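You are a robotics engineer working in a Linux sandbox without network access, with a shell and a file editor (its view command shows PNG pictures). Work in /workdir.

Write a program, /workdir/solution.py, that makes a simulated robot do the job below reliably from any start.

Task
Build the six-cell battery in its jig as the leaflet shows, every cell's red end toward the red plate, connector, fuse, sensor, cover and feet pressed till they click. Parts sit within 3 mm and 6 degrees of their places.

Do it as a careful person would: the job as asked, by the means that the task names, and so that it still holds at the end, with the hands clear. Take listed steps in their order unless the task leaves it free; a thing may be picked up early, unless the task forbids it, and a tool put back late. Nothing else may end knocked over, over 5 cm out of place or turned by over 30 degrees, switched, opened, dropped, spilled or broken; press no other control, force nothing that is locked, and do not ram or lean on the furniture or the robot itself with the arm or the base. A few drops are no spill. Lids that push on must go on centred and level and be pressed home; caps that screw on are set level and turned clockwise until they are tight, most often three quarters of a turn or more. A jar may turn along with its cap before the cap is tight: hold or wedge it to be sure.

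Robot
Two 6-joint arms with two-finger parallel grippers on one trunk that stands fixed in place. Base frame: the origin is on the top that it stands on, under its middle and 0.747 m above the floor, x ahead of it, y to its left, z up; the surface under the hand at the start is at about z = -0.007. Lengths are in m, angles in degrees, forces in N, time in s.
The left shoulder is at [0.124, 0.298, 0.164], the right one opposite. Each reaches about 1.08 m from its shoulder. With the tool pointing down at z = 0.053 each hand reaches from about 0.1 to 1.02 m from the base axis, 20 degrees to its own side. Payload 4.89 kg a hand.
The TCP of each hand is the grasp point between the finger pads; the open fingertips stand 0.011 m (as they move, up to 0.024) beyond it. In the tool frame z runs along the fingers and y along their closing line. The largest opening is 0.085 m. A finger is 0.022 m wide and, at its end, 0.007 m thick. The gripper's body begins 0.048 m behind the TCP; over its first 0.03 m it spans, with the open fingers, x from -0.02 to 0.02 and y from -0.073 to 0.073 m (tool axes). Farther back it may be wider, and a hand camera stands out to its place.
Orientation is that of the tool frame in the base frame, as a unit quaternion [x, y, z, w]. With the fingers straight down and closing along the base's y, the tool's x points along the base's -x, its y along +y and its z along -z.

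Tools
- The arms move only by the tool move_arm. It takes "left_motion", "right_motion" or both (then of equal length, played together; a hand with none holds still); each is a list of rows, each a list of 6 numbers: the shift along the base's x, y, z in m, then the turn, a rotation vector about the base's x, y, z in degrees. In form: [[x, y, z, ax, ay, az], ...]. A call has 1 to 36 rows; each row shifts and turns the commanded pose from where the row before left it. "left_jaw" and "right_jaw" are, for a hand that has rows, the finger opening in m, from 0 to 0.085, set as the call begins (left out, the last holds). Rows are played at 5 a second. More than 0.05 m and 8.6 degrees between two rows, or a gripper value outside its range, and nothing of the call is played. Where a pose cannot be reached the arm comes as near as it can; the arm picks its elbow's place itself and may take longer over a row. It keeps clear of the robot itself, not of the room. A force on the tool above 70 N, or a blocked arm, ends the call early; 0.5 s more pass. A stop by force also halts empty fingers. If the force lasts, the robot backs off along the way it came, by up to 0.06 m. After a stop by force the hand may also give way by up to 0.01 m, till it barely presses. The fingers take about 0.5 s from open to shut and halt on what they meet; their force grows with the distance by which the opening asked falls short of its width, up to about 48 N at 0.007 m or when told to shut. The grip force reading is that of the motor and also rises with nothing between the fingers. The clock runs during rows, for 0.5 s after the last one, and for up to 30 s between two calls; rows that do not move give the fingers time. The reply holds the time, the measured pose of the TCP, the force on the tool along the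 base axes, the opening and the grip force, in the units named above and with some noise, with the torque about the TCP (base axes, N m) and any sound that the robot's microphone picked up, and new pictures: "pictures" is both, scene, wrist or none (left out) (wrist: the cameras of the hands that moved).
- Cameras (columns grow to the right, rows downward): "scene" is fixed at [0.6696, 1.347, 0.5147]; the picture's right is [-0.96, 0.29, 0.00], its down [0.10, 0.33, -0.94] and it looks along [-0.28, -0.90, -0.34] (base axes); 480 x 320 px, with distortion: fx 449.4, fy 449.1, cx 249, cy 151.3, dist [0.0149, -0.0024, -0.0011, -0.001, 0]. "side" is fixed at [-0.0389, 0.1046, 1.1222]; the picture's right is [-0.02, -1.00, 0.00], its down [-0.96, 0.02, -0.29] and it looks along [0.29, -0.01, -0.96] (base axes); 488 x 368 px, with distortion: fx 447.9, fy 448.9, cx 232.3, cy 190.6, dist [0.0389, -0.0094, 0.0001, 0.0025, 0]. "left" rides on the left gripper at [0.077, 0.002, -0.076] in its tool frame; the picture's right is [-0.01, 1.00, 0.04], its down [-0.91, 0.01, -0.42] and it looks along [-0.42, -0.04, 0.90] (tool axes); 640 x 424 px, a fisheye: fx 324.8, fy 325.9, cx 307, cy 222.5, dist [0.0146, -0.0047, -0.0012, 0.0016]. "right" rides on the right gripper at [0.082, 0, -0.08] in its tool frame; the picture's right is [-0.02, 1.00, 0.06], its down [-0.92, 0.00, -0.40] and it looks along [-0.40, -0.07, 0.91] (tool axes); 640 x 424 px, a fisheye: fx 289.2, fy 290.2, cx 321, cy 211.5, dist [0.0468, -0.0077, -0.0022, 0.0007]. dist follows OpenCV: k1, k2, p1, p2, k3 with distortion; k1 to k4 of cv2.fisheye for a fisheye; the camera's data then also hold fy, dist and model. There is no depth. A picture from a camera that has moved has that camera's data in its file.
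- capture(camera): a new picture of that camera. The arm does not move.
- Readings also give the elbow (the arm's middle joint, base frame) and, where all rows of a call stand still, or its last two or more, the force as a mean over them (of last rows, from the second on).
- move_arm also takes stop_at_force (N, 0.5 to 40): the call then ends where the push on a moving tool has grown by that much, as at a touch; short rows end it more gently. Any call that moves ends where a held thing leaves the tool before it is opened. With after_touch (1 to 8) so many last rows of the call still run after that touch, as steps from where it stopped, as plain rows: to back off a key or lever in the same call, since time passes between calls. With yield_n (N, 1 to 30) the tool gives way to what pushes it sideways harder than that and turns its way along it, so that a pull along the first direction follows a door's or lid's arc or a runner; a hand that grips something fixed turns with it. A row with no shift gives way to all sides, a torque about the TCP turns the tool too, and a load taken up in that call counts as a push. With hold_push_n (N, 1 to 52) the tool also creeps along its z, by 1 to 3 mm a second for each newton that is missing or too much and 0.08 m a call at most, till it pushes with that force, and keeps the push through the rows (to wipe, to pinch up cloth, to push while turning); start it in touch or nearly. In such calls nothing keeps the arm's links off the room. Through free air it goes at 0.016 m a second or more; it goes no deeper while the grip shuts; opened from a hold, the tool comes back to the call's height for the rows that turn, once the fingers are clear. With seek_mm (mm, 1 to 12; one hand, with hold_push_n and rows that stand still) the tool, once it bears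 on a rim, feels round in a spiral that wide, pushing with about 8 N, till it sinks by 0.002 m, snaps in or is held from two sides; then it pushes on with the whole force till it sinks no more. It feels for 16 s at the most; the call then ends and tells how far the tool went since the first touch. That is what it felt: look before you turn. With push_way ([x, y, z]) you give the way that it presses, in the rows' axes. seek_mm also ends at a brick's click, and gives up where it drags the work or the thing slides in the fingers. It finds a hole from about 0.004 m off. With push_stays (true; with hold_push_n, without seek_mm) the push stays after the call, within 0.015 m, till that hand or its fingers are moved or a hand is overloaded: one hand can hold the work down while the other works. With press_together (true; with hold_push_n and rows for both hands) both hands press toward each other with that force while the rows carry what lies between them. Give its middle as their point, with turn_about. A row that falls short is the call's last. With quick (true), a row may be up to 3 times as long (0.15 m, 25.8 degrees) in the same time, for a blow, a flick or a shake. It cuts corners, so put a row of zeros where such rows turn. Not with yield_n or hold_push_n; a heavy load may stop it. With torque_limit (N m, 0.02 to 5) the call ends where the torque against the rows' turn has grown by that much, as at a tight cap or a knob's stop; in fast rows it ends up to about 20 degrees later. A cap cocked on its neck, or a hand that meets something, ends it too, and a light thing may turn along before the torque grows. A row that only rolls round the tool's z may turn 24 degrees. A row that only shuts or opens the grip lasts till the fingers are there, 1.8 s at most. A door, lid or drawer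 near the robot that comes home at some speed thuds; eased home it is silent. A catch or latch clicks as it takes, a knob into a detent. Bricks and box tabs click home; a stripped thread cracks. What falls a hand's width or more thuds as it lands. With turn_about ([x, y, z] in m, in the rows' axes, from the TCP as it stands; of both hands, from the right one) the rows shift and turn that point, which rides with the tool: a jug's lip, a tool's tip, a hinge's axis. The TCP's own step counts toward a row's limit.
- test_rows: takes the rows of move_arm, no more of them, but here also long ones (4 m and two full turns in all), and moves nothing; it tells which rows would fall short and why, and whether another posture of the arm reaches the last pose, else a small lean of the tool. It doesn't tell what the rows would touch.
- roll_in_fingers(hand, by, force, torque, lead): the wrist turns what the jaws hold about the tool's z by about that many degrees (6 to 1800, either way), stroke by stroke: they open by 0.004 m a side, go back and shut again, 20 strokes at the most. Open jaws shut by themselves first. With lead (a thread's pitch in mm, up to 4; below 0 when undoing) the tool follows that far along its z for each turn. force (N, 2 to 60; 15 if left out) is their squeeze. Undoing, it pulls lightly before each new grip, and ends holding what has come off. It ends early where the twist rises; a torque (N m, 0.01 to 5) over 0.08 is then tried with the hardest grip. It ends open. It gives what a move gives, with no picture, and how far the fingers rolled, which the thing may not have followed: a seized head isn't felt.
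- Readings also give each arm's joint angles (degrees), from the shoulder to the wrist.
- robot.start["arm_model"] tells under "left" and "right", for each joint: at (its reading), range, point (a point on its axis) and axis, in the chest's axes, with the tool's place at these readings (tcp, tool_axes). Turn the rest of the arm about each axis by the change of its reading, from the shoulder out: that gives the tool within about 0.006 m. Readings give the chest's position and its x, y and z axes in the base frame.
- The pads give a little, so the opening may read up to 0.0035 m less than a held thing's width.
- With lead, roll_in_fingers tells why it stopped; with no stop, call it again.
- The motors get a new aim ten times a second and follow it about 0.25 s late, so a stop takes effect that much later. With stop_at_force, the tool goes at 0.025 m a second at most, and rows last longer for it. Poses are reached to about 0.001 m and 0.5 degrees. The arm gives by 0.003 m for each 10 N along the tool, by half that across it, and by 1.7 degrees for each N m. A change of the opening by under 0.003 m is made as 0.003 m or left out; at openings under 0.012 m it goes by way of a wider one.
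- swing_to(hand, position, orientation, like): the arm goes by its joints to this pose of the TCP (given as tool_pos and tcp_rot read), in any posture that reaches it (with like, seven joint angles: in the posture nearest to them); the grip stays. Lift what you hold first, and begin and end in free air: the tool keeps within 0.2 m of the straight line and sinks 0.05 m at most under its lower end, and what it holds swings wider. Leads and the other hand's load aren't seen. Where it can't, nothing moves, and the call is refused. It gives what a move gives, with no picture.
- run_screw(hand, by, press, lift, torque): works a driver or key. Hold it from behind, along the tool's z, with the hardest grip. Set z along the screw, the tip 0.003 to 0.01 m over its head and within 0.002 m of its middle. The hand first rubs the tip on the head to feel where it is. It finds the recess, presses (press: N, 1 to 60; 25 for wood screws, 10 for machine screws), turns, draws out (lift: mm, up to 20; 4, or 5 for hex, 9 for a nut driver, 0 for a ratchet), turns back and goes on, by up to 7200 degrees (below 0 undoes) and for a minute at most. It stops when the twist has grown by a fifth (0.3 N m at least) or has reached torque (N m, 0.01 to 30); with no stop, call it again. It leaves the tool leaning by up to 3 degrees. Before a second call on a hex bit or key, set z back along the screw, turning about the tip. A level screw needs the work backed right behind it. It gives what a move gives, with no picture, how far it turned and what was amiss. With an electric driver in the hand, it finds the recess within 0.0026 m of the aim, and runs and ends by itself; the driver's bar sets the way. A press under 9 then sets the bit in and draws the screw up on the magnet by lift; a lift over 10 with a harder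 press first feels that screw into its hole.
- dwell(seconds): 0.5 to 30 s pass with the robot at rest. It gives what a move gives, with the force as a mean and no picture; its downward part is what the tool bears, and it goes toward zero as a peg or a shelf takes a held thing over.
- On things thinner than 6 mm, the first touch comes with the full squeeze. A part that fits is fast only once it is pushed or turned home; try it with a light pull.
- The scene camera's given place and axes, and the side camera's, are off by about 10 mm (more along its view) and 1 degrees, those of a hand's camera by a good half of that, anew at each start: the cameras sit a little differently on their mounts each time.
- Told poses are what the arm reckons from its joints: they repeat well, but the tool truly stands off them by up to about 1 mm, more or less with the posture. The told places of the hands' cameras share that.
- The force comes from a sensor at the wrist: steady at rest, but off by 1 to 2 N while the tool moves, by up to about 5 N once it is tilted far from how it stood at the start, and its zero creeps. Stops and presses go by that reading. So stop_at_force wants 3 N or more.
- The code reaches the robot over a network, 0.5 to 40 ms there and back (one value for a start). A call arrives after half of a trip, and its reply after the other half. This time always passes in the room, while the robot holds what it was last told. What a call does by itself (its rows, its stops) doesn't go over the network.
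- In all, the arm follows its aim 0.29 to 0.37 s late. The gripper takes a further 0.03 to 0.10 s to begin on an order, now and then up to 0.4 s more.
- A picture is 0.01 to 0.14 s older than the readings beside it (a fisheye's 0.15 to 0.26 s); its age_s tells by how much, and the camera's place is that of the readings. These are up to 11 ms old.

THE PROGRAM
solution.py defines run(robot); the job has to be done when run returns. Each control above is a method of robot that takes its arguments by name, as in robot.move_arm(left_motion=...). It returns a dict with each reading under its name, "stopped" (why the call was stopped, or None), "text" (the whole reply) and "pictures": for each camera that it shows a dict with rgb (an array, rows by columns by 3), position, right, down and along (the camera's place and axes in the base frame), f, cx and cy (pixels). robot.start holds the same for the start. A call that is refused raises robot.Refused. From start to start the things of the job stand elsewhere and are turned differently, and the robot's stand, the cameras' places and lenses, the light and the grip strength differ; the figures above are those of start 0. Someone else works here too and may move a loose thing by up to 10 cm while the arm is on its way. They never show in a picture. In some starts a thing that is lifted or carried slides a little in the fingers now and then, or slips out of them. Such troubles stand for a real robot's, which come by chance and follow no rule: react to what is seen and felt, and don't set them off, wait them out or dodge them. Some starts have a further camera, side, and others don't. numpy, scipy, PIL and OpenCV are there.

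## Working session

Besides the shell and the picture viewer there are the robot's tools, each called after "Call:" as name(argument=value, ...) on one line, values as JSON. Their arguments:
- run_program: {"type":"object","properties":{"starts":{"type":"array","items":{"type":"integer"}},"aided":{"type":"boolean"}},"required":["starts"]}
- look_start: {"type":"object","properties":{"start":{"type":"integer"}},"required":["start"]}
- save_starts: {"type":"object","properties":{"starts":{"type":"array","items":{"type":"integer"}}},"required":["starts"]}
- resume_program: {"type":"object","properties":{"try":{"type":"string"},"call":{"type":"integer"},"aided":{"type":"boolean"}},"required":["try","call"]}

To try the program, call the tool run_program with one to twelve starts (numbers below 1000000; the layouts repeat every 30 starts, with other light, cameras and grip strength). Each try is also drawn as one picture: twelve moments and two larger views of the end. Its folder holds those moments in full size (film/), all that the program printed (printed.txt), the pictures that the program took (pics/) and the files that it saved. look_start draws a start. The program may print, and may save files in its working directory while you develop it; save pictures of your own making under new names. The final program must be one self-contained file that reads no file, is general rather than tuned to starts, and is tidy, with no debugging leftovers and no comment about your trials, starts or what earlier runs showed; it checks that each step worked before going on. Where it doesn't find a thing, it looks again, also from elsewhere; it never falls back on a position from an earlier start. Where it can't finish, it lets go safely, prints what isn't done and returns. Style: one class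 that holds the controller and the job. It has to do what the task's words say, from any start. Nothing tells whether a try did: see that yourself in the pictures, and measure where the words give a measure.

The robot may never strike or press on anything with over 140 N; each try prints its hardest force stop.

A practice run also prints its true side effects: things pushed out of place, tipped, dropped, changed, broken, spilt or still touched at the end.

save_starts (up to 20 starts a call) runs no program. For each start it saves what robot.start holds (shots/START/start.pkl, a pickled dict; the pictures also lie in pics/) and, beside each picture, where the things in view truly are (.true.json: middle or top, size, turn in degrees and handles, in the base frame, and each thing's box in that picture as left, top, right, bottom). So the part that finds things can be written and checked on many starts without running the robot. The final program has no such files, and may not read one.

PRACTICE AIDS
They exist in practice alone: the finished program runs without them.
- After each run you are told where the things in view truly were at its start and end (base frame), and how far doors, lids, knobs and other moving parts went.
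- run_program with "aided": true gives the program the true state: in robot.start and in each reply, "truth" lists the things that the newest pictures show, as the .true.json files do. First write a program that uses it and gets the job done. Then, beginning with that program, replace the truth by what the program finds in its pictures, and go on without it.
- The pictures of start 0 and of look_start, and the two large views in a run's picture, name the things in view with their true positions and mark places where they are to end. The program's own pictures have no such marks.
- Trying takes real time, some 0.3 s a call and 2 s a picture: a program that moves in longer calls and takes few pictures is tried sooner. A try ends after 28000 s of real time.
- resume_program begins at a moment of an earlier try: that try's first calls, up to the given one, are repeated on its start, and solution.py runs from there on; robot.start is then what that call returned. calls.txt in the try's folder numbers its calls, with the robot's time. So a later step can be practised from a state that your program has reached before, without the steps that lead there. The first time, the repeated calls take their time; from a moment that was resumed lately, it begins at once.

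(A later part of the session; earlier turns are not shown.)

```bash
cd /workdir && cat src/c_parts.py src/e_robot.py
```

```text
# ---------------------------------------------------------------- the kit, at its nominal size

JIG_HALF, TRAY_HALF = np.array([139.62, 54.59]), np.array([139.7, 129.7])
JIG_HEIGHT, TRAY_HEIGHT = 0.010, 0.006
JIG_LABEL = (-75.36, 75.36), (-51.54, -38.2)
BAYS, ROWS, CHANNEL = (-71.3, 0, 71.3), (-16.3, 5.3), 21.6
STEPS = (("shell",), ("minus plate", "link plate", "plus plate"), ("board", "connector", "fuse", "sensor"),
         ("cell",), ("cover",), ("foot",))

# hue, its latitude, and the ranges of saturation and of brightness on a face that looks up
COLOURS = {"blue": (205, 14, 0.35, 1, 0.35, 3), "red": (0, 12, 0.4, 1, 0.35, 3), "orange": (26, 9, 0.35, 1, 0.5, 3),
           "yellow": (54, 12, 0.45, 1, 0.45, 3), "cream": (55, 22, 0.13, 0.34, 0.65, 3), "green": (128, 28, 0.14, 1, 0.2, 0.85),
           "white": (0, 180, 0, 0.15, 0.68, 3), "paper": (0, 180, 0, 0.15, 0.72, 3), "grey": (0, 180, 0, 0.11, 0.4, 0.9),
           "metal": (0, 180, 0, 0.25, 0.25, 1.15), "slate": (0, 180, 0, 0.15, 0.1, 0.62), "black": (0, 180, 0, 0.25, 0, 0.48)}
SIDE_LIGHT = 0.55


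def jig_model(scale=1.0):
    """The jig, from the middle of its top face; x runs to the plus end, y to the back."""
    solids = [("orange", block(*JIG_HALF, (-9, 0)))]
    for mirror in CORNERS[1::2]:
        solids += [("black", block((113.28, 119.26), (13.58, 35.54), (0, 3.8)) * mirror),
                   ("black", block((97.3, 113.28), (29.56, 35.54), (0, 3.8)) * mirror)]
    return build_model(solids, [outline(*JIG_LABEL, 0.1)], scale=scale, piece=7)


def tray_model(hand):
    """The tray on that hand's side with its empty nests, from the middle of its top face."""
    if hand == "left":
        nests = [block(6.5, 3.5, (0, 3)) + (x, y, 0) for x in (-90, -30, 30, 90) for y in (-67.5, -108)]
    else:
        nests = [block(2.9, 3, (0, 5)) + (41.8 * k + x, y, 0) for k in np.arange(-2.5, 3) for x in (-9, 9) for y in (41, 91)]
        nests += [block(6, 6, (0, 8)) + (x, -20, 0) for x in (40, 95)]
        nests += [block(3.3, 7.3, (0, 3)) + (x, -20, 0) for x in (-100.2, -20)]
        nests += [block(3.3, 7.3, (0, 3)) + (x, -85, 0) for x in (-99.2, -71, -23.1, -7, 38.9, 51.1)]
    return build_model([("white", block(*TRAY_HALF, (-6, 0)))] + [("grey", nest) for nest in nests], piece=7)


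def leaflet_model():
    """The leaflet on its stand, from the middle of its front edge on the table."""
    sheet = block(204, (0, 290), (-2, 0)) @ turn(EX, 60.7).T + (0, 0, 2)
    return build_model([("white", sheet), ("grey", block(204, (2, 186), (0, 3)))], piece=12)


def surroundings(jig):
    """Boxes, as (pose, half sizes), that hold the wall behind the bench and the conveyor on its right."""
    return [(jig @ pose((0, 0.94, 0)), np.array([2, 0.5, 2])), (jig @ pose((1.29, 0.2, 0)), np.array([0.5, 0.55, 2]))]


def shell_solids():
    walls = [block(112.4, 28.95, (0, 2)), block(110, (15.13, 17.18), (1, 10.9))]
    for side in (1, -1):
        post = np.vstack([block((102.9, 109.1), (17.5, 25.7), (1, 16.4)), block((104.7, 107.3), (19.3, 23.9), (16.4, 19))])
        walls += [block(112.4, (26.04, 28.95), (0, 10.9)) * [1, side, 1], post * [side, 1, 1],
                  block((109.45, 112.4), 28.95, (0, 10.9)) * [side, 1, 1]]
    walls += [block((bay - 32.9, bay + 32.9), (-6.62, -4.41), (1, 9.6)) for bay in BAYS]
    walls += [block(xs, (16, 27), (1, 10.1))
              for xs in ((-87.6, -84.3), (-3.15, 3.45), (32.6, 39.6), (56.45, 63.65), (76.4, 79.9))]
    return [("slate", wall) for wall in walls]


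def part_kinds(scale):
    """What is known of each kind of part, in a frame at its middle with z up as it is fitted.

    rests: attitudes in which it lies; twins: turns that leave it the same; flips: turns that leave
    its outline the same; sign: the lettered patch, with its normal, that tells those apart;
    grips: (axes with y as the closing line, width, half length and span in z of the gripped face, liking);
    seats: (x, y, height of its bottom, heading) in the shell; crown: where it is pressed.
    """
    level, half_turn = np.eye(3), turn(EZ, 180)
    lying, on_end, lengthwise = turn(EX, 90), turn(EY, 90), turn(EZ, -90)
    kinds = {}

    def add(name, solids, grips, seats, rests=(level,), twins=(level,), flips=(level,), sign=None, clicks=False, crown=None, **drawing):
        rise = max(corners[:, 2].max() for _, corners in solids) / 2
        size = scale * MM
        kinds[name] = Record(
            name=name, colour=solids[0][0], model=build_model(solids, scale=scale, origin=rise * EZ, **drawing),
            rests=rests, twins=twins, flips=flips, sign=sign and ((sign[0] - rise * EZ) * size, sign[1]), clicks=clicks,
            crown=(rise * EZ if crown is None else crown - rise * EZ) * size,
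            grasps=grasp_set([(axes, width * size, length * size, np.array(span) * size, liking)
                              for axes, width, length, span, liking in grips]),
            seats=[pose(np.array([x, y, z + rise - 9.5]) * size, turn(EZ, way)) for x, y, z, way in seats])

    arm = np.array([(1.2, -1.2, 2.3), (3.8, -1.2, 2.3), (3.8, 1.2, 2.3), (1.2, 1.2, 2.3)])
    add("shell", shell_solids(), [(level, 58, 60, (-9.5, 1.5), 0)], [(0, 0, 0, 0)], flips=(level, half_turn), crown=(0, CHANNEL, 10.9), piece=6,
        marks=[arm @ turn(EZ, way) + (bay + 20, y, 0) for way in (0, 90, 180, 270) for bay in BAYS for y in (-15.63, 6.36)])
    for name, colour, places in (("minus", "black", (-106.9,)), ("link", "white", (-35.65, 35.65)), ("plus", "red", (106.9,))):
        add(name + " plate", [(colour, block(20.05, 2.5, (0, 17), 2)), ("metal", block(17.2, 2.55, (4.5, 14.8)))],
            [(level, 5, 20, (-6.5, 8.5), 0), (lengthwise, 40.1, 2.5, (-6.5, 8.5), -0.3), (lying, 17, 19, (-1.9, 1.9), -0.5)],
            [(x, -5.5, 2.5, 90) for x in places],
            rests=(level, lying), twins=(level, half_turn), flips=(level, turn(EY, 180)), piece=3)
    add("board", [("grey", block(40.1, 3.95, (0, 4), 1.6)), ("grey", block(39.1, 0.8, (17.9, 18))),
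                  ("green", block(39.1, 0.8, (3.5, 17.95)))],
        [(level, 3, 39, (-4, 9), 0), (lengthwise, 80.2, 3.95, (-8, -5), -0.6)], [(-43.7, CHANNEL, 2.5, 0)],
        rests=(level, turn(EX, 100)), twins=(level, half_turn))
    for name, colour, half, height, x, flips, sign in (
            ("connector", "cream", 14.05, 21, 18, (0, 180), (lattice((-9, 9), (-1.2, 1.2), 21, 0.6), EZ)),
            ("fuse", "orange", 8, 17.5, 48, (0, 90, 180, 270), (lattice((-4, 4), 3.95, (12.5, 15), 0.6), EY)),
            ("sensor", "yellow", 6, 17.5, 70, (0, 180), (lattice((-3.5, 3.5), 3.95, (12.5, 15), 0.6), EY))):
        span = 1.6 - height / 2, height / 2
        add(name, [(colour, block(half, 3.95, (0, height), 1.6))],
            [(level, 7.9, half, span, 0), (lengthwise, 2 * half, 3.95, span, -0.3), (lying, height, half - 1, (-3.1, 3.1), -0.4)],
            [(x, CHANNEL, 2.5, 0)],
            rests=(level, lying, on_end), twins=(level, half_turn), flips=[turn(EY, flip) for flip in flips],
            sign=sign, clicks=True, piece=2.5)
    add("cell", [("blue", drum([(-32, 9.13), (18.3, 9.13)], 0) + 9.13 * EZ), ("red", drum([(18.3, 9.13), (32, 9.13)], 0) + 9.13 * EZ)],
        [(lengthwise, 65, 6, (-2.1, 7.9), 0), (level, 18.2, 32, (-3.1, -0.9), -0.3)], [(x, y, 2.7, 0) for y in ROWS[::-1] for x in BAYS],
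        twins=[turn(EX, roll) for roll in range(-45, 46, 15)], piece=4.5)
    hole = np.roll(drum([(12.3, 3.2), (12.3, 3.2)], sides=8), 1, axis=0)[:9]
    add("cover", [("slate", block(112.35, 28.9, (0, 12.25)))], [(level, 58, 60, (-6.1, 6.1), 0)], [(0, 0, 11.2, 0)],
        flips=(level, half_turn), clicks=True, piece=6, prints=[("paper", outline((-60.18, 60.18), (-24.22, 12.07), 12.3))],
        marks=[outline((3, 33), (17.3, 25.9), 12.3)] + [hole + (x, CHANNEL, 0) for x in (-93, 93)])
    add("foot", [("grey", drum([(7.3, 7), (15.3, 6.9)], sides=16)), ("slate", drum([(0, 2.2), (2, 3), (7.3, 3)], sides=12))],
        [(turn(EZ, way), 13.6, 4, (-0.35, 7.35), 0) for way in range(0, 180, 45)], [(x, CHANNEL, 16.4, 0) for x in (-93, 93)],
        rests=(level, turn(EY, 90), turn(EY, 57)), twins=[turn(EZ, way) for way in range(0, 360, 45)], clicks=True, piece=3)
    return kinds


# ---------------------------------------------------------------- the controller and the job

SURVEY = ((-84, 0.3), (-62, 0.36), (-36, 0.36), (-10, 0.36), (16, 0.36), (42, 0.36), (68, 0.36))
SLIDING = (3, 3, 0.01, 0.01, 0.01, 4)
TRAVEL_HEIGHT = 0.042
TOUCH_FORCE, ENTRY_FORCE, GIVE = 4.5, 8, 0.33 * MM
SQUEEZE, RELEASE = 0.008, 0.004


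class BatteryBuilder:
    """Drives both arms and builds the battery; a step that fails raises RuntimeError and is tried anew."""

    def __init__(self, robot):
        self.robot, self.reply = robot, robot.start
        self.chance = np.random.default_rng(0)
        self.mount = {hand: pose() for hand in SIDE}
        self.offset = {hand: np.zeros(3) for hand in SIDE}
        self.aim = {hand: self.tool(hand) for hand in SIDE}
        self.parks = {hand: tool_poses(hand, np.array(PARK_JOINTS)) for hand in SIDE}
        self.balance, self.rays, self.lens = {}, {}, {}
        self.level, self.scale, self.parts, self.failed = 0.0, 1.0, [], []
        self.boxes = [(pose((0.5, -1.12, 0)), np.array([2, 0.5, 2]))]
        self.readings = {hand: 1 for hand in SIDE}
        self.hand, self.load, self.clicked = "right", None, False

    # ------------------------------------------------------------ moving

    def tool(self, hand):
        return pose(self.reply[hand + "_tool_pos"] + self.offset[hand], Rotation.from_quat(self.reply[hand + "_tcp_rot"]).as_matrix())

    def opening(self, hand):
        return self.reply[hand + "_opening"]

    def holds(self, plan):
        """Whether the fingers stand as far apart as the part that they are to hold is wide."""
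        return max(plan.width - 0.004, 0.4 * plan.width) < self.opening(plan.hand) < plan.width + 0.003

    def move(self, hand, targets=(), jaw=None, rest=0, pictures="none", **options):
        """Moves a hand straight through poses; tells whether a touch that was asked for ended the move."""
        rows, end = rows_through(self.aim[hand], targets)
        rows += [[0.0] * 6] * rest
        if jaw is not None:
            options[hand + "_jaw"] = float(np.clip(jaw, 0, WIDEST))
        for first in range(-36 * ((len(rows) + 35) // 36), 0, 36):
            motion = {hand + "_motion": rows[first:first + 36 or None]}
            if len(targets) and hand + " hand would fall short" in self.robot.test_rows(**motion):
                self.lose_aim(hand)
                raise RuntimeError(f"the {hand} arm can't go that way")
            self.reply = self.robot.move_arm(**motion, **options, pictures=pictures if first == -36 else "none")
            click = any(sound in str(self.reply.get("heard")) for sound in ("click", "snap"))
            self.clicked |= click
            if self.reply["stopped"] or "out of reach" in self.reply["text"]:
                self.lose_aim(hand)
                if (click or {"stop_at_force", "hold_push_n"} & set(options)) and self.reply["stopped"] and (not self.load or self.holds(self.load)):
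                    return True
                raise RuntimeError(f"the {hand} arm stopped short: {self.reply['stopped']}")
        self.aim[hand] = end
        return False

    def lose_aim(self, hand):
        """Takes the measured pose for the commanded one, till readings in free air tell it better."""
        self.aim[hand], self.readings[hand] = self.tool(hand), 0

    def seek(self, force):
        """Feels round for the way down and bears down with a force; returns the height of the TCP."""
        hand = self.hand
        self.move(hand, rest=4, hold_push_n=force, seek_mm=2.5)
        self.lose_aim(hand)
        self.aim[hand][2, 3] -= GIVE * self.reply[hand + "_contact_force"][2]
        return self.tool(hand)[2, 3]

    def room(self, hand, tools, other, opening=WIDEST, load=None, low=False):
        """For each tool pose, the room left to the robot, the bench and what stands on it; low poses may near the bench."""
        links, bulk = arm_state(hand, tools, opening)[1][:, 3:], LINK_BULK[3:]
        gaps = [robot_clearance(hand, tools, other, opening) - 0.004]
        if load:
            half = load.part.kind.model.half
            cargo = placed(np.reshape(tools, (-1, 4, 4)) @ load.held, CORNERS * half).reshape(-1, 2, 4, 3).swapaxes(1, 2)
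            links, bulk = np.hstack([links, cargo]), np.r_[bulk, [0] * 4]
            bodies = np.hstack([POST, arm_state(hand, self.aim[hand])[1][:, :1], arm_state(OTHER[hand], other)[1]])
            gaps.append(link_gaps(cargo, bulk[-4:], bodies, np.r_[POST_BULK, LINK_BULK[0], LINK_BULK]).min((1, 2)))
        points = np.linspace(links[:, :, 0], links[:, :, 1], 4)
        gaps += [(box_gap(points, *box) - bulk).min((0, 2)) for box in self.boxes]
        heights = points[..., 2] - bulk - self.level
        gaps.append(heights[..., :4].min((0, 2)) - 0.03 if low else heights.min((0, 2)) - TRAVEL_HEIGHT)
        return np.min(gaps, 0)

    def best_room(self, hand, tools, **details):
        """The room at each tool pose once the other arm has made way."""
        room = np.full(len(tools), -1.0)
        for park in self.parks[OTHER[hand]]:
            tight = room < 0.01
            if tight.any():
                room[tight] = np.maximum(room[tight], self.room(hand, tools[tight], park, **details))
        return room

    def route(self, hand, goal, other, **details):
        """A free path for one arm while the other stands at a pose, or None."""
        start = self.aim[hand]
        least = min(0, self.room(hand, start, other, **details)[0] - MM)
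        apart = min(ARMS_APART, *arm_gap(hand, [start, goal], other)) - 0.004
        top = max(start[2, 3], goal[2, 3])

        def free(tools):
            return self.room(hand, tools, other, **details).min() >= least and arm_gap(hand, tools, other).min() > apart

        for attempt in range(80):
            if attempt < 5:
                stops = [shifted(end, (top - end[2, 3] + 0.012 * (attempt - 1) ** 2) * EZ) for end in (start, goal) if attempt]
            else:
                ends = arm_state(hand, [start, goal])[0]
                easy = np.array([0, 5, 112, 117, 90, 0]) + ends * [1, 0, 0, 0, 0, 1] + self.chance.normal(0, min(attempt / 2, 20), (2, 6))
                stops = tool_poses(hand, ends + self.chance.uniform(0, 1, (2, 6)) * (easy - ends))
                stops[:, 2, 3] = np.minimum(stops[:, 2, 3], top + 0.004 * attempt)
            stops = [start, *stops, goal]
            if free(stops):
                path = np.concatenate([arc(hand, a, b) for a, b in zip(stops, stops[1:]) if b is goal or not np.allclose(a, b)])
                if free(path):
                    return path
        return None

    def go(self, hand, goal, jaw=None, **options):
        """Takes a hand through free air to a pose, after parking the other arm out of its way."""
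        other = OTHER[hand]
        details = {"opening": self.opening(hand) if jaw is None else jaw, "load": self.load}
        parks = list(self.parks[other])
        parks.insert(0 if hand == self.hand else len(parks), self.aim[other])
        parks.sort(key=lambda park: -min(ARMS_APART, *arm_gap(hand, [goal, shifted(goal, -0.05 * EZ)], park)))
        if self.load and self.load.hand == other:
            parks, details["load"] = [self.aim[other]], None
        for park in parks:
            stays = park is self.aim[other]
            if self.room(hand, goal, park, **details)[0] < 0 or not stays and self.room(other, park, goal)[0] < 0:
                continue
            path = self.route(hand, goal, park, **details)
            away = [] if path is None or stays else self.route(other, park, self.aim[hand])
            if path is not None and away is not None:
                self.move(other, away)
                self.hand = hand
                self.move(hand, path, jaw, **options)
                return
        raise RuntimeError(f"there is no free way for the {hand} arm")

    def lower(self, goal, before=0.004, beyond=0.0, force=TOUCH_FORCE):
        """Feels down to a pose, slowly at the end; returns how far above it the hand touched, or None."""
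        hand = self.hand
        heights = np.r_[np.arange(min(before, (self.aim[hand] - goal)[2, 3]), -beyond, -1.2 * MM), -beyond]
        if not self.move(hand, shifted(goal, heights[:, None] * EZ), stop_at_force=force, rest=2):
            return None
        touch = (self.tool(hand) - goal)[2, 3]
        self.aim[hand], self.readings[hand] = shifted(goal, touch * EZ), 1
        return touch

    def rise(self, height, **options):
        self.move(self.hand, [shifted(self.aim[self.hand], height * EZ)], **options)

    def hovering(self, tools, hanging=0.0):
        """The poses raised, and drawn back if they lean, till fingers and what hangs that far below them can travel."""
        lowest = tools[..., 2, 3] + 0.024 * tools[..., 2, 2] - 0.011 * np.abs(tools[..., 2, 0]) - 0.045 * np.abs(tools[..., 2, 1])
        rise = np.maximum(self.level + TRAVEL_HEIGHT + 0.01 + hanging - lowest, 0.025)
        return shifted(tools, rise[..., None] * EZ - tools[..., :3, 2] * (0.04, 0.04, 0))

    # ------------------------------------------------------------ looking

    def picture(self, goal=None, hand=None, jaw=None):
        """A view from a hand, at a pose that it first goes to or where it stands."""
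        hand = hand or self.hand
        if goal is None:
            self.move(hand, rest=2, pictures="wrist")
        else:
            self.go(hand, goal, jaw, rest=2, pictures="wrist")
        self.readings[hand] = min(self.readings[hand] + 1, 6)
        self.aim[hand] = nudged(self.aim[hand], step_between(self.aim[hand], self.tool(hand)) / self.readings[hand])
        shot = self.reply["pictures"][hand]
        axes = Rotation.from_matrix(np.stack([shot["right"], shot["down"], shot["along"]], 1)).as_matrix()
        told = pose(shot["position"] + self.offset[hand], axes)
        view = Record(hand=hand, told=told, image=np.float32(shot["rgb"]), focal=np.array([shot["f"], shot["fy"]]),
                      centre=np.array([shot["cx"], shot["cy"]]), distortion=shot["dist"], opening=self.opening(hand),
                      tool=told @ inverse(self.lens[hand]) if hand in self.lens else self.tool(hand), other=self.tool(OTHER[hand]))
        return frame_view(view, self.mount[hand])

    def look(self, spot, side=None, slant=28, distance=0.17, hands=tuple(SIDE)):
        """A view of a spot, from about that slant and distance and, where it can be, from that side."""
        options = []
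        for hand, farther in itertools.product(hands, (0, 0.04, 0.1)):
            axes = np.array([turn(EZ, way) @ turn(EY, lean) @ turn(EX, roll) @ DOWN
                             for way in range(0, 360, 20) for lean in (-20, -8, 0, 12, 24) for roll in (-18, 0, 18)])
            tools = pose(spot - axes @ placed(self.lens[hand], (distance + farther) * unit(np.array([0, -0.12, 1]))), axes)
            eyes = (tools @ self.lens[hand])[:, :3, 3]
            rays, (joints, links) = unit(eyes - spot), arm_state(hand, tools)
            screens = np.hstack([links[:, :3], np.broadcast_to(POST, links[:, :3].shape)])
            gap = (segment_gap(eyes[:, None], spot + 0.02 * rays[:, None], screens[:, :, 0], screens[:, :, 1]) - np.r_[LINK_BULK[:3], POST_BULK]).min(1)
            cost = (np.abs(joints - arm_state(hand, self.aim[hand])[0]).max(1) / 150 + 1.2 * (hand != self.hand) + 25 * farther
                    + np.abs(np.degrees(np.arccos(rays[:, 2])) - slant) / 12 + np.abs(tools[:, 2, 1]) + 200 * np.maximum(0.02 - gap, 0))
            if side is not None:
                cost += np.abs(wrapped(heading(rays) - side)) / 25
            free = self.best_room(hand, tools) > 0.006
            options += zip(cost[free], itertools.repeat(hand), tools[free])
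        for _, hand, goal in sorted(options, key=lambda option: option[0])[:40:8]:
            with contextlib.suppress(RuntimeError):
                return self.picture(goal, hand, WIDEST)
        raise RuntimeError("no hand can look there")

    def sweep(self, hand, stops, shift):
        """Views from an arm that swings round its base."""
        views = []
        for pan, reach in stops:
            way = SIDE[hand] * (pan + shift)
            for nearer in (0, 0.04, 0.08):
                place = BASE[hand] * [1, 1, 0] + turn(EZ, way) @ EX * (reach - nearer) + 0.26 * EZ
                with contextlib.suppress(RuntimeError):
                    views.append(self.picture(pose(place, turn(EZ, way + SIDE[hand] * 90) @ turn(EY, 15) @ DOWN), hand, WIDEST))
                    break
        return views

    def survey(self, shift, stops=SURVEY):
        """Views of the whole bench, from a sweep of each arm."""
        first = min(SIDE, key=lambda hand: SIDE[hand] * self.aim[hand][1, 3])
        return self.sweep(first, stops, shift) + self.sweep(OTHER[first], stops, shift)
```

```bash
cd /workdir && cat src/h_plan.py src/i_job.py
```

```text
    # ------------------------------------------------------------ planning

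    def relief(self, skip=None):
        """The heights of the bench and of all parts but one."""
        relief = self.ground.copy()
        for part in self.parts:
            if part is not skip:
                stamp(relief, part.kind.model, part.frame)
        return relief

    def fitted(self, name):
        return [part for part in self.parts if part.kind.name == name and part.seat is not None]

    def free_seats(self, kind):
        return sorted(set(range(len(kind.seats))) - {part.seat for part in self.fitted(kind.name)})

    def seat_pose(self, kind, seat):
        shell = self.fitted("shell")
        return (shell[0].frame if shell else shifted(self.jig, kind.model.half[2] * EZ)) @ kind.seats[seat]

    def seat_under(self, part):
        """The free seat in whose mouth a loose part already stands the right way round, or None."""
        for seat, twin in itertools.product(self.free_seats(part.kind), part.kind.twins):
            miss = step_between(self.seat_pose(part.kind, seat) @ pose(axes=twin), part.frame)
            if (np.abs(miss) < (2.5, 2.5, 9, 10, 10, 23 if part.kind.name == "foot" else 6)).all():
                return seat
        return None

    def free_spots(self, part, relief):
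        """Some places on the bare table, with room round them, that both arms reach with ease."""
        space = cv2.distanceTransform(np.uint8((relief < self.level + MM) & (self.paint == TABLE)), cv2.DIST_L2, 3) * MM
        spots = placed(self.jig, lattice((-0.45, 0.45), (-0.26, 0.3), -JIG_HEIGHT, 0.01))
        reaches = np.array([np.linalg.norm((spots - BASE[hand])[:, :2], axis=1) for hand in SIDE])
        spare = under(space, spots) - part.kind.model.half[0]
        merit = (np.minimum(spare, 0.05) - 0.4 * np.abs(reaches - reaches.clip(0.36, 0.7)).sum(0)
                 - 0.6 * np.maximum(0.2 - np.linalg.norm(spots[:, :2], axis=1), 0) - (spare < 0.008))
        chosen = []
        while len(chosen) < 5:
            chosen.append(spots[merit.argmax()])
            merit[np.linalg.norm(spots - chosen[-1], axis=1) < 0.07] -= 0.5
        return chosen

    def picks(self, kind, frame, reliefs):
        """The ways to take a part at a pose, as (hand, indices of grasps, their merits, opening)."""
        grasps = kind.grasps
        tools = frame @ grasps.frames
        for width, slack in itertools.product(np.unique(grasps.widths), (0.012, 0.006)):
            opening = min(width + slack, WIDEST)
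            index = np.flatnonzero((grasps.widths == width) & (opening > width + 0.0015) & (tools[:, 2, 2] < -0.44) & (np.abs(tools[:, 2, 1]) < 0.5))
            near, wide = (headroom(relief, tools[index], gripper_points(width, opening)) for relief in reliefs)
            merits = (grasps.merits[index] - 1.2 * tools[index, 2, 2] + 60 * np.minimum(near, 0.0025)
                      + 60 * np.clip(wide, -0.004, 0) + 40 * slack)
            index, merits = index[near > 0.6 * MM], merits[near > 0.6 * MM]
            if len(index):
                keys = np.c_[grasps.groups[index], (tools[index, :3, 3] / 0.005).round()]
                _, some, spread = np.unique(keys, return_index=True, return_inverse=True, axis=0)
                for hand in SIDE:
                    ease = self.ease(hand, tools[index[some]], opening)[spread.ravel()]
                    doubt = sum(0.15 + 0.4 * (np.abs(tools[index] - tried).max((1, 2)) < 0.2) for who, tried in self.failed if who == hand)
                    yield hand, index[ease > -1], (merits + ease - doubt)[ease > -1], opening

    def ease(self, hand, tools, opening):
        """How much low tool poses suit an arm; -1 where it can't get there and away again."""
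        room = np.minimum(self.best_room(hand, tools, opening=opening, low=True), self.best_room(hand, self.hovering(tools, 0.015), opening=opening))
        reach = np.linalg.norm(tools[:, :3, 3] - BASE[hand], axis=1)
        return np.where(room > 0.002, 25 * np.minimum(room, 0.01) - 0.3 * reach - np.maximum(reach - 0.8, 0) + 0.03 * (hand == self.hand), -1)

    def transfers(self, part, picks, goals, relief, seat):
        """The ways to bring a part to any of some goals, best first."""
        kind, found = part.kind, []
        longest_drop = 0.3 * MM if seat is None else 0.012 if kind.name == "cell" else 0.003
        twins = pose(axes=np.array(kind.twins if seat is not None or len(kind.twins) < 3 else [np.eye(3)]))
        for hand, index, merits, opening in picks:
            if not len(index):
                continue
            width, options = kind.grasps.widths[index[0]], []
            points = gripper_points(width, width + RELEASE)
            for rank, (goal, twin) in enumerate(itertools.product(goals, twins)):
                tools = goal @ twin @ kind.grasps.frames[index]
                able = np.flatnonzero(tools[:, 2, 2] < (-0.9 if seat is not None and kind.model.half[0] < 0.1 else -0.68))
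                drops = np.maximum(MM - headroom(relief, tools[able], points), 0)
                total = merits[able] - 70 * drops - (1 if seat is None else 6) * (1 + tools[able, 2, 2]) - 0.3 * rank / len(goals) / len(twins)
                order = np.argsort(-total)
                order = order[drops[order] < longest_drop]
                for best in order[np.unique(kind.grasps.groups[index[able[order]]], return_index=True)[1]]:
                    options.append(Record(part=part, hand=hand, grasp=kind.grasps.frames[index[able[best]]], width=width, opening=opening,
                                          goal=goal @ twin, twin=twin, seat=seat, merit=total[best], taker=None))
            options = sorted(options, key=lambda option: -option.merit)[:400]
            if options:
                ease = self.ease(hand, np.array([option.goal @ option.grasp for option in options]), width + RELEASE)
                found += [altered(option, merit=option.merit + each) for option, each in zip(options, ease) if each > -1]
        return sorted(found, key=lambda option: -option.merit)

    def plan(self, part, frame, stages=(0, 1, 2)):
        """The next move for a part: to its seat (0), else upright (1) or lying (2) onto a free spot; or None."""
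        kind, relief = part.kind, self.relief(part)
        reliefs = widened(relief, 2), widened(relief, 5)
        picks = list(self.picks(kind, frame, reliefs))
        for stage in stages:
            if stage == 0 and kind.name == "board" and frame[2, 2] < 0.5:
                options = self.hand_overs(part, frame, relief)
            elif stage == 0:
                seat = self.free_seats(kind)[0]
                options = self.transfers(part, picks, [self.seat_pose(kind, seat)], widened(relief, 1), seat)
            else:
                rest = kind.rests[min(stage, len(kind.rests)) - 1]
                goals = [pose(spot, turn(EZ, way) @ rest) for spot in self.free_spots(part, relief) for way in range(0, 360, 30)]
                options = self.transfers(part, picks, self.settled(kind.model, np.array(goals)), reliefs[1], None)
            for option in options[:60:6]:
                if stage < 2 or self.plan(part, option.goal, (1, 0)):
                    return option
        return None

    def hand_overs(self, part, frame, relief):
        """At most one way to take the lying board by its long edges, near an end, and pass it to the other hand."""
        kind, (length, _, height) = part.kind, part.kind.model.half
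        levelling = pose(axes=turn(EX, np.degrees(np.arctan2(frame[2, 2], frame[2, 1]))))
        ends, shares, leans, depths = np.array(list(itertools.product((1, -1), (0.75, 0.55, 0.95), (0, 20, 40), np.arange(1.7, 5, 0.2) * MM))).T
        axes = turn(np.outer(-ends * leans, EZ)) @ turn(EX, 90) @ turn(np.outer(90 - 90 * ends, EZ))
        corners = np.outer(ends * shares * length, EX) - np.outer(depths - np.sin(np.radians(leans)) * PAD_WIDTH / 2, EY)
        edges = Record(frames=pose(corners - tip_reach(2 * height) * axes[:, :, 2], axes), widths=np.full(len(ends), 2 * height),
                       merits=400 * depths - leans / 30 - np.abs(shares - 0.75), groups=ends + leans)
        gives = [(merit, hand, edges.frames[each], opening)
                 for hand, index, merits, opening in self.picks(altered(kind, grasps=edges), frame @ levelling, (widened(relief, 2), widened(relief, 5)))
                 for each, merit in zip(index, merits)]
        meetings = np.array([pose(spot + 0.085 * EZ, turn(EZ, way) @ turn(EX, roll))
                             for spot in self.free_spots(part, relief) for way in range(0, 360, 15) for roll in (35, 45, 55)])
        for _, hand, grasp, opening in sorted(gives, key=lambda give: -give[0])[:60:4]:
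            frames, away = kind.grasps.frames, -np.sign(grasp[0, 3])
            index = np.flatnonzero((frames[:, 2, 2] < -0.99) & (frames[:, 0, 0] * away > 0.9) & ((frames[:, 0, 3] - grasp[0, 3]) * away > 0.046))
            takes = self.transfers(part, [(OTHER[hand], index, kind.grasps.merits[index], 0.022)], [self.seat_pose(kind, 0)], widened(relief, 1), 0)
            if takes:
                tools = {hand: meetings @ grasp, OTHER[hand]: meetings @ takes[0].grasp}
                room = np.min([self.room(each, tools[each] @ pose(back * EZ), tools[OTHER[each]], 0.03) for each in SIDE for back in (-0.03, -0.08)], 0)
                strain = sum(np.abs(arm_state(each, tools[each])[0][:, 2:] - (100, 110, 90, 0)) @ (1, 0.5, 1, 0.3) for each in SIDE)
                if room.max() > 0.008:
                    meeting = meetings[np.argmin(strain + 1000 * (room < 0.008))]
                    return [Record(part=part, hand=hand, grasp=levelling @ grasp, width=2 * height, opening=opening, seat=0,
                                   goal=meeting @ inverse(levelling), taker=altered(takes[0], grip=meeting @ takes[0].grasp))]
        return []

    # ------------------------------------------------------------ handling

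    def pick(self, plan):
        """Takes a part as planned and lifts it."""
        part, hand = plan.part, plan.hand
        hover = self.hovering(part.frame @ plan.grasp, 0.015)
        wide = self.best_room(hand, hover[None])[0] > 0
        self.confirm(part, self.read(self.picture(hover, hand, WIDEST if wide else plan.opening)))
        relief, grip = widened(self.relief(part), 1), part.frame @ plan.grasp
        spare, spare_open = (headroom(relief, grip, gripper_points(opening)) for opening in (plan.width, plan.opening))
        self.move(hand, [shifted(grip, 0.022 * EZ)], plan.opening, rest=2)
        feel = spare_open + 0.002 if min(spare, spare_open) < 0.0018 else 0
        touch = self.lower(grip, 0.003, feel)
        if touch is not None:
            if touch > 0.003:
                raise RuntimeError(f"a finger landed on something beside the {part.kind.name}")
            part.frame = shifted(part.frame, np.clip(touch + spare_open, -0.002, 0.002) * EZ)
            stretch = (tip_reach(plan.opening) - tip_reach(plan.width)) * grip[2, 2]
            grip = shifted(grip, (touch + stretch + np.clip(spare - 0.0005, 0.0002, 0.0015)) * EZ)
        if feel or touch is not None:
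            self.move(hand, [grip])
        self.move(hand, jaw=plan.width - SQUEEZE, rest=3)
        if not self.holds(plan):
            raise RuntimeError(f"the fingers didn't close on the {part.kind.name}")
        planned = inverse(plan.grasp)
        self.load = altered(plan, held=shifted(planned, (inverse(self.tool(hand)) @ part.frame - planned)[:3, 3] * [1, 0, 1]))
        self.move(hand, [self.hovering(self.aim[hand], 0.015)])

    def sight_load(self, view):
        """Measures how the part sits in the fingers, where it may have slid."""
        load, view = self.load, frame_view(altered(view), self.mount[view.hand], 0)
        if not self.holds(load):
            raise RuntimeError(f"the {load.part.kind.name} has slipped out")

        def scene(values):
            return [(view, view.camera, load.part.kind.model, view.tool @ nudged(load.held, values), ())]

        play = min(4, 0.03 / np.abs(load.held[0, :3] * load.part.kind.model.half).max())
        fits = [fit_edges(scene, (4, 0.15, 0.6, 0.3, play, 0.3), (4, 3, 2, 1.5), (x, 0, z, 0, 0, 0))
                for x, z in ((0, 0), (2.5, 0), (-2.5, 0), (5, 0), (-5, 0), (8, 0), (-8, 0), (0, 3))]
        step, support = max(fits, key=lambda fit: fit[1][0] - 0.01 * np.abs(fit[0][:3]).sum())
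        load.held = nudged(load.held, step)
        return support[0]

    def sight_jig(self, view):
        """Measures the shell's place in the jig; returns the correction for where this arm reckons the jig to be."""
        host = (self.fitted("cover") + self.fitted("shell"))[:1]
        fronts = [(part.kind.model, part.frame) for part in self.parts if part.seat is not None]
        if self.load:
            fronts.append((self.load.part.kind.model, view.tool @ self.load.held))

        def unpack(values):
            return [nudged(self.jig, step) @ inverse(self.jig) for step in (values[:6], np.r_[values[6:8], 0, 0, 0, values[8]])]

        def scene(values):
            error, slide = unpack(values)
            return [(view, view.camera, self.jig_shape, error @ self.jig, fronts)] + [
                (view, view.camera, part.kind.model, error @ slide @ part.frame, [each for each in fronts if each[1] is not part.frame]) for part in host]

        values, _ = fit_edges(scene, (1, 1, 0.5, 0.15, 0.15, 0.3, 0.3, 0.3, 0.15), (5, 3, 2, 1.5))
        error, slide = unpack(values)
        for part in self.parts:
            if part.seat is not None:
                part.frame = slide @ part.frame
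        return error

    def release(self):
        self.move(self.hand, jaw=self.load.width + RELEASE, rest=2)
        self.load = None

    def set_down(self, goal):
        """Puts the held part down on the bench at a pose."""
        load = self.load
        self.sight_load(self.picture(self.hovering(goal @ inverse(load.held), 0.015)))
        touch = self.lower(goal @ inverse(load.held), 0.004, 0.002)
        if touch is not None and touch > 0.004:
            raise RuntimeError(f"something lies where the {load.part.kind.name} was to go")
        load.part.frame = goal
        self.release()
        self.move(self.hand, [self.hovering(self.aim[self.hand])], load.opening)

    def insert(self):
        """Puts the held part into its seat."""
        load, hand = self.load, self.hand
        part, kind = load.part, load.part.kind
        relief = widened(self.relief(part), 1)
        entry = -headroom(widened(relief, 4), load.goal, np.vstack([kind.model.corners, kind.model.middles]))
        self.go(hand, self.hovering(load.goal @ inverse(load.held), 0.015))
        self.clicked = False
        for _ in range(3):
            self.move(hand, [shifted(load.goal @ inverse(load.held), (entry + 0.006) * EZ)])
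            view = self.picture()
            self.sight_load(view)
            error = self.sight_jig(view)
            load.goal = error @ self.seat_pose(kind, load.seat) @ load.twin
            place = load.goal @ inverse(load.held)
            drop = max(MM - headroom(relief, inverse(error) @ place, gripper_points(load.width, load.width + RELEASE)), 0)
            self.move(hand, [shifted(place, (entry + 0.004) * EZ)])
            place = shifted(place, drop * EZ)
            touch = self.lower(place, entry + MM - drop, MM * (drop == 0), ENTRY_FORCE)
            if touch is None or touch < 0.0018 or self.seek(22 if kind.clicks else ENTRY_FORCE) - place[2, 3] < (0.005 if kind.clicks else 0.002):
                break
            self.rise(entry + 0.006 - drop - (self.aim[hand] - place)[2, 3])
        else:
            raise RuntimeError(f"the {kind.name} didn't go into its seat")
        self.rise(max((self.tool(hand) - self.aim[hand])[2, 3], 0))
        self.release()
        self.rise(0.03)
        self.press(part, load.seat, error)

    def press(self, part, seat, error):
        """Feels whether a part is down in its seat, and presses it with the shut fingers till it is or till it clicks."""
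        hand, kind = self.hand, part.kind
        part.frame = self.seat_pose(kind, seat)
        top = self.pressing_pose(kind, error @ part.frame, heading(self.aim[hand][:3, 1]) - 90)
        self.move(hand, [shifted(top, 0.024 * EZ)], 0, rest=2)
        proud, idle, force = self.lower(top, 0.008, 0.004), self.reply[hand + "_contact_force"][2], 0
        while proud is not None and -0.005 < proud < 0.011 and (proud > MM or kind.clicks and not self.clicked):
            if force > (60 if kind.clicks and not self.clicked else 30):
                break
            self.move(hand, shifted(self.aim[hand], np.outer((1, 2, 3), -EZ) * (MM if force < 20 else 0.6 * MM)))
            proud, force = (self.tool(hand) - top)[2, 3], self.reply[hand + "_contact_force"][2] - idle
        self.move(hand, [shifted(top, 0.012 * EZ), self.hovering(top, 0.015)])
        if proud is None or not -0.005 < proud < 0.002 or kind.clicks and not self.clicked:
            self.find_again(part, part.frame[:3, 3])
            raise RuntimeError(f"the {kind.name} isn't home in its seat")
        part.seat = seat
        stamp(self.ground, kind.model, part.frame)

    @staticmethod
    def pressing_pose(kind, frame, way):
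        return pose(placed(frame, kind.crown) + tip_reach(0) * EZ, turn(EZ, way) @ DOWN)

    def press_in_place(self, part, seat):
        """Presses home a part that has come to lie in a seat without being held."""
        for hand, way in itertools.product((self.hand, OTHER[self.hand]), (0, 180)):
            goal = self.hovering(self.pressing_pose(part.kind, self.seat_pose(part.kind, seat), heading(self.jig[:3, 0]) + way), 0.015)
            if self.ease(hand, goal[None], WIDEST)[0] > -1:
                return self.press(part, seat, self.sight_jig(self.picture(goal, hand, WIDEST)))
        raise RuntimeError(f"no hand reaches the {part.kind.name}")

    def hand_over(self):
        """Passes the held part to the other hand, which takes it by its faces."""
        give, take = self.load, self.load.taker
        self.sight_load(self.picture(give.goal @ give.grasp))
        grip = shifted(take.grip, (self.tool(give.hand) @ give.held - give.goal)[:3, 3])
        clear = pose(-0.04 * EZ)
        self.go(take.hand, grip @ clear, take.opening)
        if not self.move(take.hand, [grip], stop_at_force=TOUCH_FORCE):
            self.move(take.hand, jaw=0, rest=3)
        passed = self.holds(take) and self.holds(give)
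        leaves, self.load = (give, altered(take, held=inverse(take.grasp))) if passed else (take, give)
        self.move(leaves.hand, jaw=leaves.width + 0.014, rest=2)
        self.move(leaves.hand, [self.aim[leaves.hand] @ clear @ clear])
        self.hand = self.load.hand
        if not passed:
            raise RuntimeError(f"the other hand didn't get the {give.part.kind.name}")

    def recover(self):
        """Draws the hand up, puts back what it still holds, and looks for what has slipped out."""
        hand, load = self.hand, self.load
        with contextlib.suppress(RuntimeError):
            if not load:
                self.move(hand, jaw=self.opening(hand) + 0.006, rest=1)
            self.move(hand, [self.hovering(self.aim[hand], 0.015)])
            if load and self.holds(load):
                self.set_down(load.part.frame)
        if self.load:
            resting = self.settled(load.part.kind.model, self.aim[hand] @ load.held)
            with contextlib.suppress(RuntimeError):
                if self.holds(load):
                    self.lower(resting @ inverse(load.held))
                    self.release()
                    self.move(hand, [self.hovering(self.aim[hand])])
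            self.load = None
            with contextlib.suppress(RuntimeError):
                self.find_again(load.part, resting[:3, 3])

    # ------------------------------------------------------------ the job

    def advance(self, part, stages=(0, 1, 2)):
        """Makes one move with a loose part, or with a neighbour that hems it in."""
        name = part.kind.name
        if name != "cell" or self.failed or self.in_the_way():
            self.examine(part)
        if 0 in stages and self.seat_under(part) is not None:
            return self.press_in_place(part, self.seat_under(part))
        plan = self.plan(part, part.frame, stages)
        if not plan:
            neighbours = [other for other in self.loose_within(part.frame, part.kind.model.half + 0.025) if other is not part]
            if not neighbours or 0 not in stages:
                raise RuntimeError(f"there is no way to take the {name}")
            return self.advance(neighbours[self.chance.integers(len(neighbours))], (1, 2))
        self.failed.append((plan.hand, part.frame @ plan.grasp))
        self.pick(plan)
        self.failed.pop()
        if plan.taker:
            self.hand_over()
        return self.set_down(plan.goal) if plan.seat is None else self.insert()

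    def loose_within(self, frame, half):
        return [part for part in self.parts if part.seat is None and box_gap(placed(part.frame, part.kind.model.points), frame, half).min() < 0]

    def in_the_way(self):
        """The loose parts that lie where the battery is built, or the fingers go beside it."""
        return self.loose_within(self.jig, self.kinds["shell"].model.half + (0.008, 0.018, 0.03))

    def fit(self, name):
        """Fits all parts of a kind, after clearing the jig of others."""
        kind, self.failed = self.kinds[name], []
        for _ in range(14 + 4 * len(kind.seats)):
            if not self.free_seats(kind):
                return
            try:
                strays = sorted(self.in_the_way(), key=lambda part: part.kind is kind)
                part = strays[0] if strays else self.fetch(name)
                self.advance(part, (0, 1, 2) if part.kind is kind else (1, 2))
            except RuntimeError as trouble:
                print(f"{name}: {trouble}")
                self.recover()
        if self.free_seats(kind):
            raise RuntimeError(f"the {name} couldn't be fitted")

    def build(self):
        """Does the job step by step, draws the hands away, and tells what is left undone."""
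        names = [name for step in STEPS for name in step]
        try:
            self.get_bearings()
            while names:
                self.fit(names[0])
                names.pop(0)
        except (RuntimeError, self.robot.Refused) as trouble:
            print(f"Stopping: {trouble}")
        with contextlib.suppress(RuntimeError, self.robot.Refused):
            self.recover()
            self.rise(0.08)
        print("Not fitted: " + ", ".join(names) if names else "The battery is built.")


def run(robot):
    BatteryBuilder(robot).build()
```

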